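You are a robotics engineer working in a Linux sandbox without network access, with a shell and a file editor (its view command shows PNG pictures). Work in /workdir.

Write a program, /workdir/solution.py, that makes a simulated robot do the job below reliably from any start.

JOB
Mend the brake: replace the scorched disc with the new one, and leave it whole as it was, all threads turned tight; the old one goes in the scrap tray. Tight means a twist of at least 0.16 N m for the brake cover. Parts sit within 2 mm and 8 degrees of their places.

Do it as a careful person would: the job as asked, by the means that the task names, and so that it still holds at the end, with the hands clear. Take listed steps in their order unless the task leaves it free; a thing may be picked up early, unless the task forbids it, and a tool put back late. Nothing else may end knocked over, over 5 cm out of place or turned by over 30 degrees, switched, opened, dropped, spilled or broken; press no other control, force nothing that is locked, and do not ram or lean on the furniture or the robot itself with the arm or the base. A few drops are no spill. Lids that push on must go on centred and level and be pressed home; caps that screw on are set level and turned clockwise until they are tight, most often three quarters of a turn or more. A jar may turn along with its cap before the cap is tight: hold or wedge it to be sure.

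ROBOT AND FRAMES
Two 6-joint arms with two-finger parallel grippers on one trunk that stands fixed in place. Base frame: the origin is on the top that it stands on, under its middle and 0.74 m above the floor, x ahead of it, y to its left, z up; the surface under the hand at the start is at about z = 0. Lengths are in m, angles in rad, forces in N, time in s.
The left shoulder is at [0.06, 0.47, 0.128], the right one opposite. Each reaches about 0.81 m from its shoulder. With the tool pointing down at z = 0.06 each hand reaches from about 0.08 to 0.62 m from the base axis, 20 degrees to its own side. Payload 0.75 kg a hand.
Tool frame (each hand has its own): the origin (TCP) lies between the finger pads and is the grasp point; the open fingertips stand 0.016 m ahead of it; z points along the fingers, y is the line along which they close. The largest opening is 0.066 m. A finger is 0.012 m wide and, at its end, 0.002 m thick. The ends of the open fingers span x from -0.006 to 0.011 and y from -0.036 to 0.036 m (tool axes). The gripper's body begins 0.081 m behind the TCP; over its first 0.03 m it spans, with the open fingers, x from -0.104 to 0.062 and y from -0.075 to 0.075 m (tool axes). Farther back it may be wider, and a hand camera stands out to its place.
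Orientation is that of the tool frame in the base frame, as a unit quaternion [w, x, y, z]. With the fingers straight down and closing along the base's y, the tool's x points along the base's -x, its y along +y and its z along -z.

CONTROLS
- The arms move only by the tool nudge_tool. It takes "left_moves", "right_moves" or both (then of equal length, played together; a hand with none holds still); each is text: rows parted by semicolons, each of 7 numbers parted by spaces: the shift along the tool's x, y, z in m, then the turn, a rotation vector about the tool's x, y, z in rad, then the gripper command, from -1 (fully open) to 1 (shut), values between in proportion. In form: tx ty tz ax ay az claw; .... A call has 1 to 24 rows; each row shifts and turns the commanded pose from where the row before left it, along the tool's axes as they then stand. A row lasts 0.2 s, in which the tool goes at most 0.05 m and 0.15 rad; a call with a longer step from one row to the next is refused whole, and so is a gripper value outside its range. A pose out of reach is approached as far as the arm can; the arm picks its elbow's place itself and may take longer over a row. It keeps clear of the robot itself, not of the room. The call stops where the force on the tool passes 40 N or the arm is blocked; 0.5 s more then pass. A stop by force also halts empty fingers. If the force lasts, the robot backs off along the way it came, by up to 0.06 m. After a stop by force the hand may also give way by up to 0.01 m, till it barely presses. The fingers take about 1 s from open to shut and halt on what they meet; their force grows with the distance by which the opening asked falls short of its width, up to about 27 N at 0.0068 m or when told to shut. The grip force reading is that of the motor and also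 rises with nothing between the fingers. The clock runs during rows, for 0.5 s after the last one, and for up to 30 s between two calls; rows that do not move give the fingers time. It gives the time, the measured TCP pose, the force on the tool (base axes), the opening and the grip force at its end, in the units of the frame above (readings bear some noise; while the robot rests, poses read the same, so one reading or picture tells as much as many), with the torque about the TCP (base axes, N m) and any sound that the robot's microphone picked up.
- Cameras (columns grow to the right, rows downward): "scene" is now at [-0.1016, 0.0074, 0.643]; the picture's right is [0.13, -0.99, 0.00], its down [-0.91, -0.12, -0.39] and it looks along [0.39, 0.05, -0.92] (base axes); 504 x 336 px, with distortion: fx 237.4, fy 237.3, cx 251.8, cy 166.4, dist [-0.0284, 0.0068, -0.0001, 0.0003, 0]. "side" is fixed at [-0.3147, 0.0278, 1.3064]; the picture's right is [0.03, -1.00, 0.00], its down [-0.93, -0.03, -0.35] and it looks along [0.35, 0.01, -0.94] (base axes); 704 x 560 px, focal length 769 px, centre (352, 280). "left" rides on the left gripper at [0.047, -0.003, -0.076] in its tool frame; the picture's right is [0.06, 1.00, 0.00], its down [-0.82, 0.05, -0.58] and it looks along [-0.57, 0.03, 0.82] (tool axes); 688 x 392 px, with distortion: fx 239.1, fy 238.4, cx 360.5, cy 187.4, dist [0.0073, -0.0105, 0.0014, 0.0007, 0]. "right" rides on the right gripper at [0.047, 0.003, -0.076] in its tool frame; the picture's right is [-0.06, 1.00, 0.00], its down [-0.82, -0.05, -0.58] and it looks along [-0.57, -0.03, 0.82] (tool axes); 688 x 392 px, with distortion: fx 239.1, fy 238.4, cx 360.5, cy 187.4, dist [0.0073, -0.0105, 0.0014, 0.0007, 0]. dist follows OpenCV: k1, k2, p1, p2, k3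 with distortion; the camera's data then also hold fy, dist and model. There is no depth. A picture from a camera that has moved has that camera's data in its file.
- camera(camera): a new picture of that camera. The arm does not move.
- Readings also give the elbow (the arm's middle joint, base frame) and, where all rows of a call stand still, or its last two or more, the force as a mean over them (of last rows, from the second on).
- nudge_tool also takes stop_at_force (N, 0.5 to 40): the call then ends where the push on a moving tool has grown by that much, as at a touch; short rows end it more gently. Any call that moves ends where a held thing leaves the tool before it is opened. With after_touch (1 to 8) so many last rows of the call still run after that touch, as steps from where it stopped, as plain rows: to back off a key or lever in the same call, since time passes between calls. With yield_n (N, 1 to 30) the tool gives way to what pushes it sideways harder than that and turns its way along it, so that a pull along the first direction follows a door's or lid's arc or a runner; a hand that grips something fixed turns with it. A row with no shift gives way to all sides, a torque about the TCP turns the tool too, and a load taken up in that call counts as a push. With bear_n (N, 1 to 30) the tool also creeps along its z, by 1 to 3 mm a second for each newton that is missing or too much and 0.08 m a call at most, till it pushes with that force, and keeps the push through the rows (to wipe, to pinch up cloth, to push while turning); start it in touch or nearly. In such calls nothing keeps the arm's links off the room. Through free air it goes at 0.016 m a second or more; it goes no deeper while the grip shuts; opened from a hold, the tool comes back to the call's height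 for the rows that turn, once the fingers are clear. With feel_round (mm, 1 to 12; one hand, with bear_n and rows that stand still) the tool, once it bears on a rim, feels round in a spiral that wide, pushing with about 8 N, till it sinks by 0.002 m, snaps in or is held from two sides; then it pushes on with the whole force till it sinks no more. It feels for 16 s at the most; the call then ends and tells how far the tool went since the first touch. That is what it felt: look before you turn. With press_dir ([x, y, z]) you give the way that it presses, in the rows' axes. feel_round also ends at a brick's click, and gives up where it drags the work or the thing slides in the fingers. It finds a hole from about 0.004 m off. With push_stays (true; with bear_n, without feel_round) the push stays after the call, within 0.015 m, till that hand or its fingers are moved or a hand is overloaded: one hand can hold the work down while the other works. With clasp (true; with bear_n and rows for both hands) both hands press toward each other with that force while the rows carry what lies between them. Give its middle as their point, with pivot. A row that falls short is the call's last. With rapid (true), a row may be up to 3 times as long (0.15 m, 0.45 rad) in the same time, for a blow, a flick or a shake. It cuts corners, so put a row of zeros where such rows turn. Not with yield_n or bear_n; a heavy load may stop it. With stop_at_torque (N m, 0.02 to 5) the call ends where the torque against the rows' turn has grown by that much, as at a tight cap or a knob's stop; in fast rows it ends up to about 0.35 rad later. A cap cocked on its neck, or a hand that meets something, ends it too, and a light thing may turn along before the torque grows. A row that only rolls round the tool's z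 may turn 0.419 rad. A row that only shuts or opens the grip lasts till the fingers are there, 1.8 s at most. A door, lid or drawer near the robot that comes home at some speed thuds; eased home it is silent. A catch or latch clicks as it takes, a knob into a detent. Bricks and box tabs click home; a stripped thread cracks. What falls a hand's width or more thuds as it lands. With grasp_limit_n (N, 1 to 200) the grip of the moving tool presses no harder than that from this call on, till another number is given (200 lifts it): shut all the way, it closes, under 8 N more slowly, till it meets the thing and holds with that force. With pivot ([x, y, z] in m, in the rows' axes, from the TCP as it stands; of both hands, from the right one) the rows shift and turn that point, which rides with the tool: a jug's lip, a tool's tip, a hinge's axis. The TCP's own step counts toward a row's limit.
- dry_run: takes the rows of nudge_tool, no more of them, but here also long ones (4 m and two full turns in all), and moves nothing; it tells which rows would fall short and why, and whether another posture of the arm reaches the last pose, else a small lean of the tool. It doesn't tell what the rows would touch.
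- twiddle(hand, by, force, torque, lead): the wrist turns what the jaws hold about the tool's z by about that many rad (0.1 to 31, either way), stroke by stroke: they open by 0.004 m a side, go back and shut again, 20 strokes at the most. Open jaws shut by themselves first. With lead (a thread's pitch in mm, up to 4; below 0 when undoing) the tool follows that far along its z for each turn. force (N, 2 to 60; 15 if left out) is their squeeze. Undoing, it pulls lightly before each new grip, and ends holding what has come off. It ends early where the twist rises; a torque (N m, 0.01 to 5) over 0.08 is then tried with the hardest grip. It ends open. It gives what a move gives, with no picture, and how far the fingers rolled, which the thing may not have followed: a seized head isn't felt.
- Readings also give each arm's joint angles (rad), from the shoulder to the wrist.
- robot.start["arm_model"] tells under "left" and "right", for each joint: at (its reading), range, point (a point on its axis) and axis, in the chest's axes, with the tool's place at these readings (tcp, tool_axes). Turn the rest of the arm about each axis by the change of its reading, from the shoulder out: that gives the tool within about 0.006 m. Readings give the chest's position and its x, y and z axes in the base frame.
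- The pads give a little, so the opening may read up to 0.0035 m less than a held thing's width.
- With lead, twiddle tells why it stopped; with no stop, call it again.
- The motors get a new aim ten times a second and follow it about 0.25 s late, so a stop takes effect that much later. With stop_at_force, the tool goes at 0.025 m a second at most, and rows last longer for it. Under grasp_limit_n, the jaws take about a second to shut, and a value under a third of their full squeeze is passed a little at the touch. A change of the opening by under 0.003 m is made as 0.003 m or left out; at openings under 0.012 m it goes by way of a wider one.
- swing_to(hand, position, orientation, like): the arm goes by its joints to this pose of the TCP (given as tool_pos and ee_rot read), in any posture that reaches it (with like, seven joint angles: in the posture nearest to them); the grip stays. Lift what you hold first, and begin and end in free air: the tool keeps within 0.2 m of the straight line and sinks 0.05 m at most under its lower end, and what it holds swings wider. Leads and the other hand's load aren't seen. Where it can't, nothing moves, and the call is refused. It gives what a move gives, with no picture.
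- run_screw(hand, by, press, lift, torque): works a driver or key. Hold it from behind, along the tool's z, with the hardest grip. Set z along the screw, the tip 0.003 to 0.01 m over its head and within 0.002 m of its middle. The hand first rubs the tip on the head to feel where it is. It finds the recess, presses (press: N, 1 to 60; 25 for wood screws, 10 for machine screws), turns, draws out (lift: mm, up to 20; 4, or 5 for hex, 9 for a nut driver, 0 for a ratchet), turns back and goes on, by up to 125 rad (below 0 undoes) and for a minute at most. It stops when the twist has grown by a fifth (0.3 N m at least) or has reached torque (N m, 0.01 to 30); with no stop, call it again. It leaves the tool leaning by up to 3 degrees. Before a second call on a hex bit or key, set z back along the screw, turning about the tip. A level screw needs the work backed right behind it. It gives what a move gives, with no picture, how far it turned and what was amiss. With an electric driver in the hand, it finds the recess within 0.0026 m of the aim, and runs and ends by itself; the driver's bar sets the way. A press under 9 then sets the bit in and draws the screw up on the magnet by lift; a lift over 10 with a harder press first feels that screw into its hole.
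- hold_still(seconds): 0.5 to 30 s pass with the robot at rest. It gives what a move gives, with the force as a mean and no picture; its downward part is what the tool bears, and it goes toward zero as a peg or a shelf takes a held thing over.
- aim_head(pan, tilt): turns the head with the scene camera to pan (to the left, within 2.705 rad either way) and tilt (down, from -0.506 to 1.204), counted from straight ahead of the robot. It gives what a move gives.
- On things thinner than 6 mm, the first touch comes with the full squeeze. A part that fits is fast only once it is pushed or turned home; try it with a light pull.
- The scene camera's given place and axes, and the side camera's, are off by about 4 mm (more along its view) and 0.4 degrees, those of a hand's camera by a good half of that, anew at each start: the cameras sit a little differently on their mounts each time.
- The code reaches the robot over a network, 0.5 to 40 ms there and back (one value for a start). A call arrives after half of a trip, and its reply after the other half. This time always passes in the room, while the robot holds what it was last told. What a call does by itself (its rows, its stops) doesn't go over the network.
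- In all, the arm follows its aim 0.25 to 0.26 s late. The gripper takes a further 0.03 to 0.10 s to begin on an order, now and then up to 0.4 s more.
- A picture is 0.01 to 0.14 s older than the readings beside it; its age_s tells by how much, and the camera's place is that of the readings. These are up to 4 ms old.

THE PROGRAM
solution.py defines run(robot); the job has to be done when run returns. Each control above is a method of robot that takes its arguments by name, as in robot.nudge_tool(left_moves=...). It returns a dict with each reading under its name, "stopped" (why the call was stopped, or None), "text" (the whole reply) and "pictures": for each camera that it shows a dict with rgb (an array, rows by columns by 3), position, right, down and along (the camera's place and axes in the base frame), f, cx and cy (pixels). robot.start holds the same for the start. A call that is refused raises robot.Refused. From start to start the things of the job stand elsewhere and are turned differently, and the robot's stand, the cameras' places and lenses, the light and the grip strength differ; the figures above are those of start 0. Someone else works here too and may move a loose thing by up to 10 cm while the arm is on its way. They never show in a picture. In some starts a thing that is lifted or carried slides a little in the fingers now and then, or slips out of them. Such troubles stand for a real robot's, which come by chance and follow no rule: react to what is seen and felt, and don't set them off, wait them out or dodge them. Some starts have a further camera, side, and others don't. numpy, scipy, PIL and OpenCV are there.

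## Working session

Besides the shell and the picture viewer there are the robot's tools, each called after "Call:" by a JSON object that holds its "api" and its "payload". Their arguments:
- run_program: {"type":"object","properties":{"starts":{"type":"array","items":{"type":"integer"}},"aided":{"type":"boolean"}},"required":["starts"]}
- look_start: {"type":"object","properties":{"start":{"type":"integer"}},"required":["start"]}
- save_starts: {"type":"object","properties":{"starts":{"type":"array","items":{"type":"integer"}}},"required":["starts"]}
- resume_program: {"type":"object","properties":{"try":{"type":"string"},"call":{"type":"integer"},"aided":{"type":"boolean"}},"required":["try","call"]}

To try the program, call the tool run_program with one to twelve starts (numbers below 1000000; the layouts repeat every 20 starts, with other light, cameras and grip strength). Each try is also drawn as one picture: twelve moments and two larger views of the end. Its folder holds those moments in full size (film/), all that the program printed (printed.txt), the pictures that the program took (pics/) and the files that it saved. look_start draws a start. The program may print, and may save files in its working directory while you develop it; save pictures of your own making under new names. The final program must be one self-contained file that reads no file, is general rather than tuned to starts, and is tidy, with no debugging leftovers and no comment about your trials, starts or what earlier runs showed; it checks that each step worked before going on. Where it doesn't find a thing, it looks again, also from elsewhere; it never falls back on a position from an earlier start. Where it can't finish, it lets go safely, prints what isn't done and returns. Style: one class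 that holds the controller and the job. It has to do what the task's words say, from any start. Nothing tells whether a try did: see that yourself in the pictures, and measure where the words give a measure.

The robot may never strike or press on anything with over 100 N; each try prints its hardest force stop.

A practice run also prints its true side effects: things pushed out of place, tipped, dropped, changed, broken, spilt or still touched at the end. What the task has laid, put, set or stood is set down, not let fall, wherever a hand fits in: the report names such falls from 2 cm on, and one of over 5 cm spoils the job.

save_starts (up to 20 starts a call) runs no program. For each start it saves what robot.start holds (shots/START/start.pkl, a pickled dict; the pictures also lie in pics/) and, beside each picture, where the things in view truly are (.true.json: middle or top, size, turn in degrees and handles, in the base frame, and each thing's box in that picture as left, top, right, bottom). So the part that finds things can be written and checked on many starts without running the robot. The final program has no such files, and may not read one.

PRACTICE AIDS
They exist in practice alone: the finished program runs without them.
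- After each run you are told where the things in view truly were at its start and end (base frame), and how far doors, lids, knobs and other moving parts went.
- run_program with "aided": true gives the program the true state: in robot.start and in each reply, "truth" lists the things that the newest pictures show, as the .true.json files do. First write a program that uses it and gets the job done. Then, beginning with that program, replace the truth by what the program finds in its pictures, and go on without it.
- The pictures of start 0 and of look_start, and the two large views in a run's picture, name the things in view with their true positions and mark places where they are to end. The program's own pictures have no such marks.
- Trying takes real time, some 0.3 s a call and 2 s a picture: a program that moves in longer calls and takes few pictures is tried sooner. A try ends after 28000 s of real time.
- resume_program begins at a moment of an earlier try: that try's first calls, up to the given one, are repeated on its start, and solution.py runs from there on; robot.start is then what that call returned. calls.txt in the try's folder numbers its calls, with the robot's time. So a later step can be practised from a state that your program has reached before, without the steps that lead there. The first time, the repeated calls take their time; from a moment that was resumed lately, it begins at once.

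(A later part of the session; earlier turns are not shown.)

View /workdir/v/end2.png

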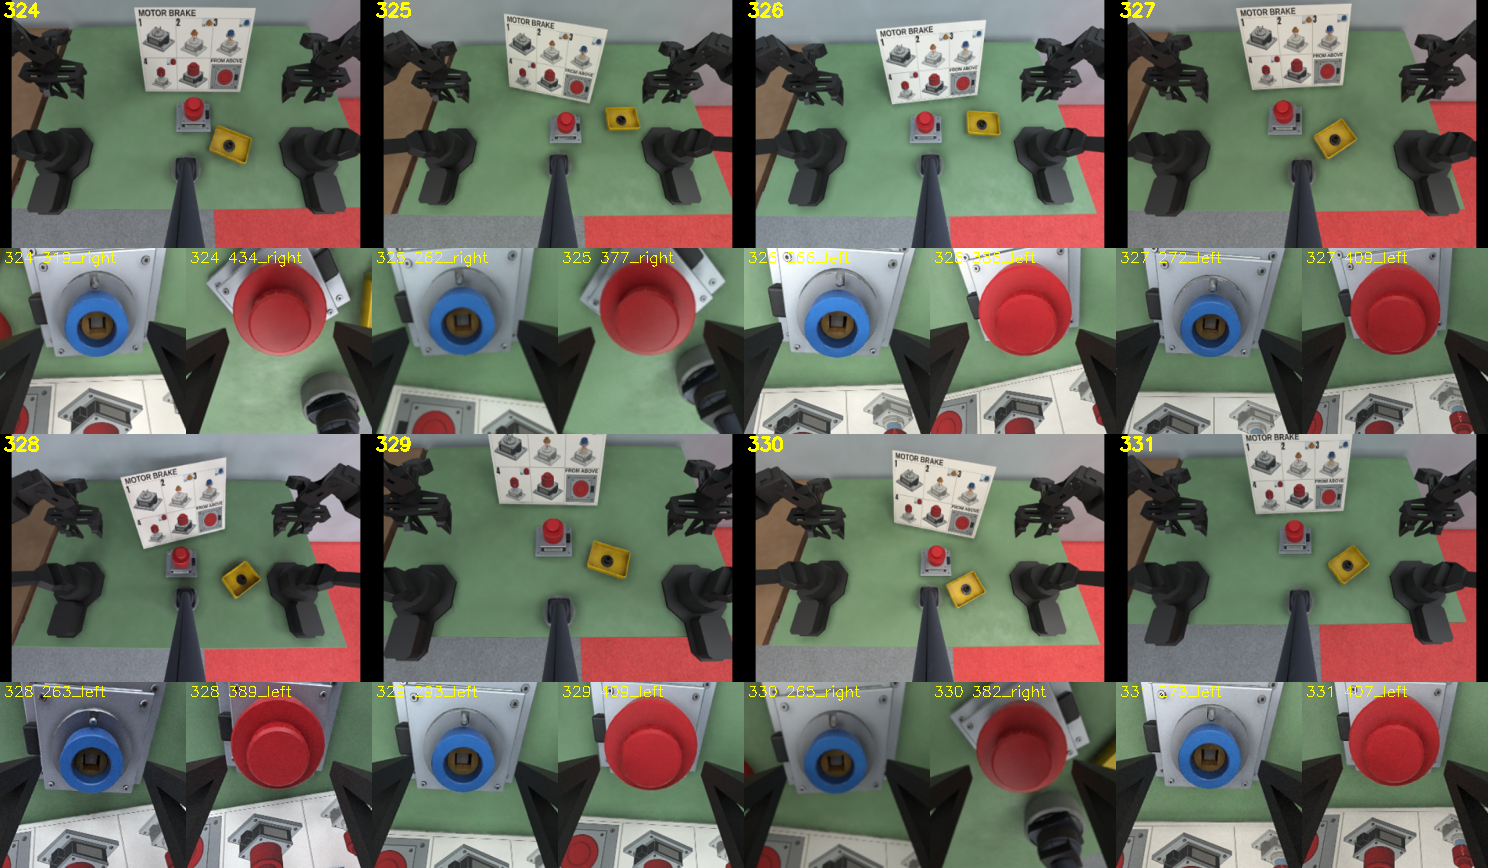

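View /workdir/runs/035_start324/film.png

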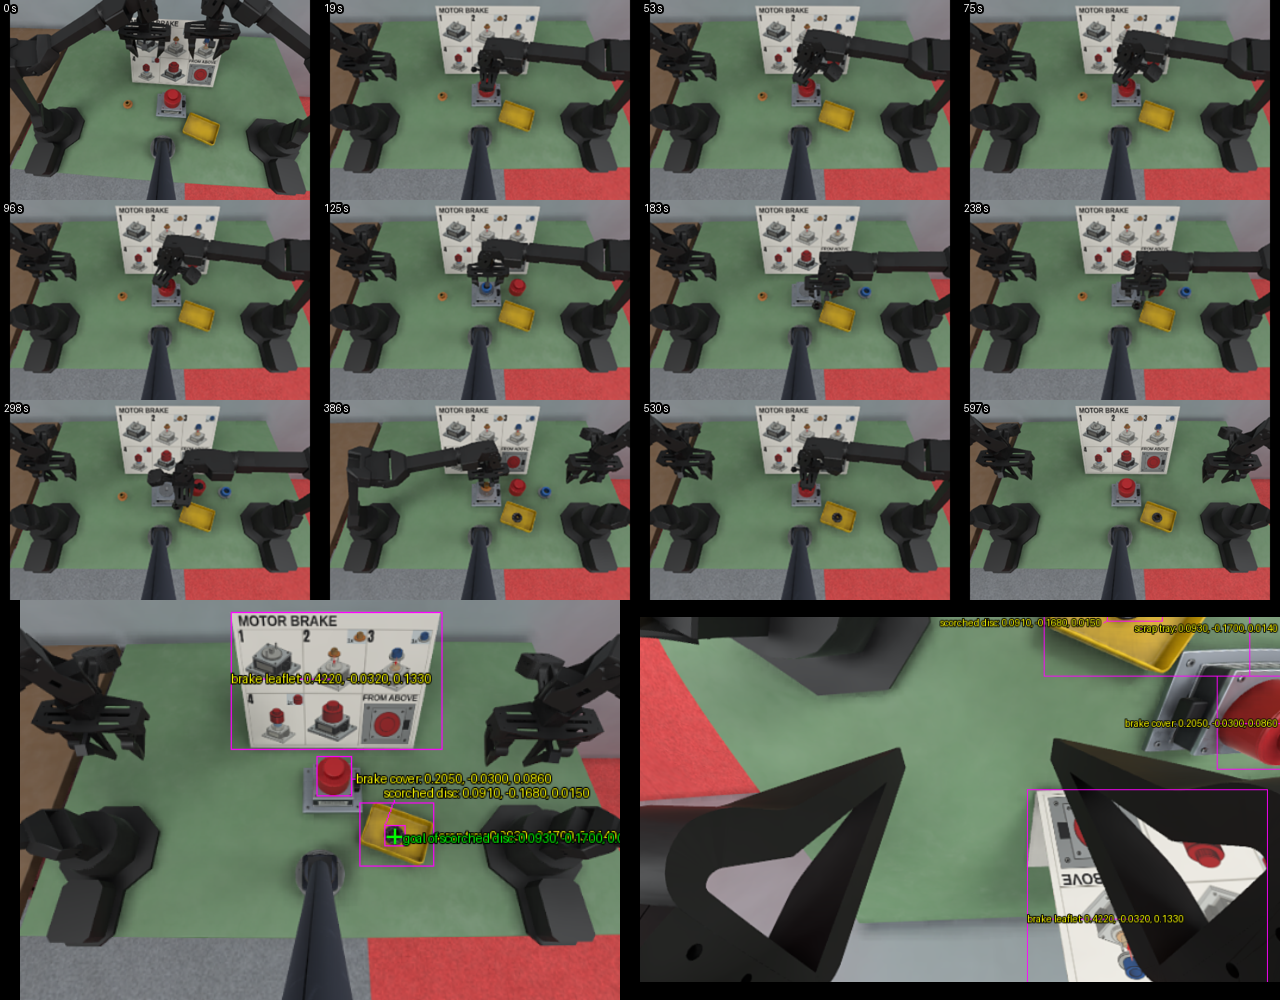

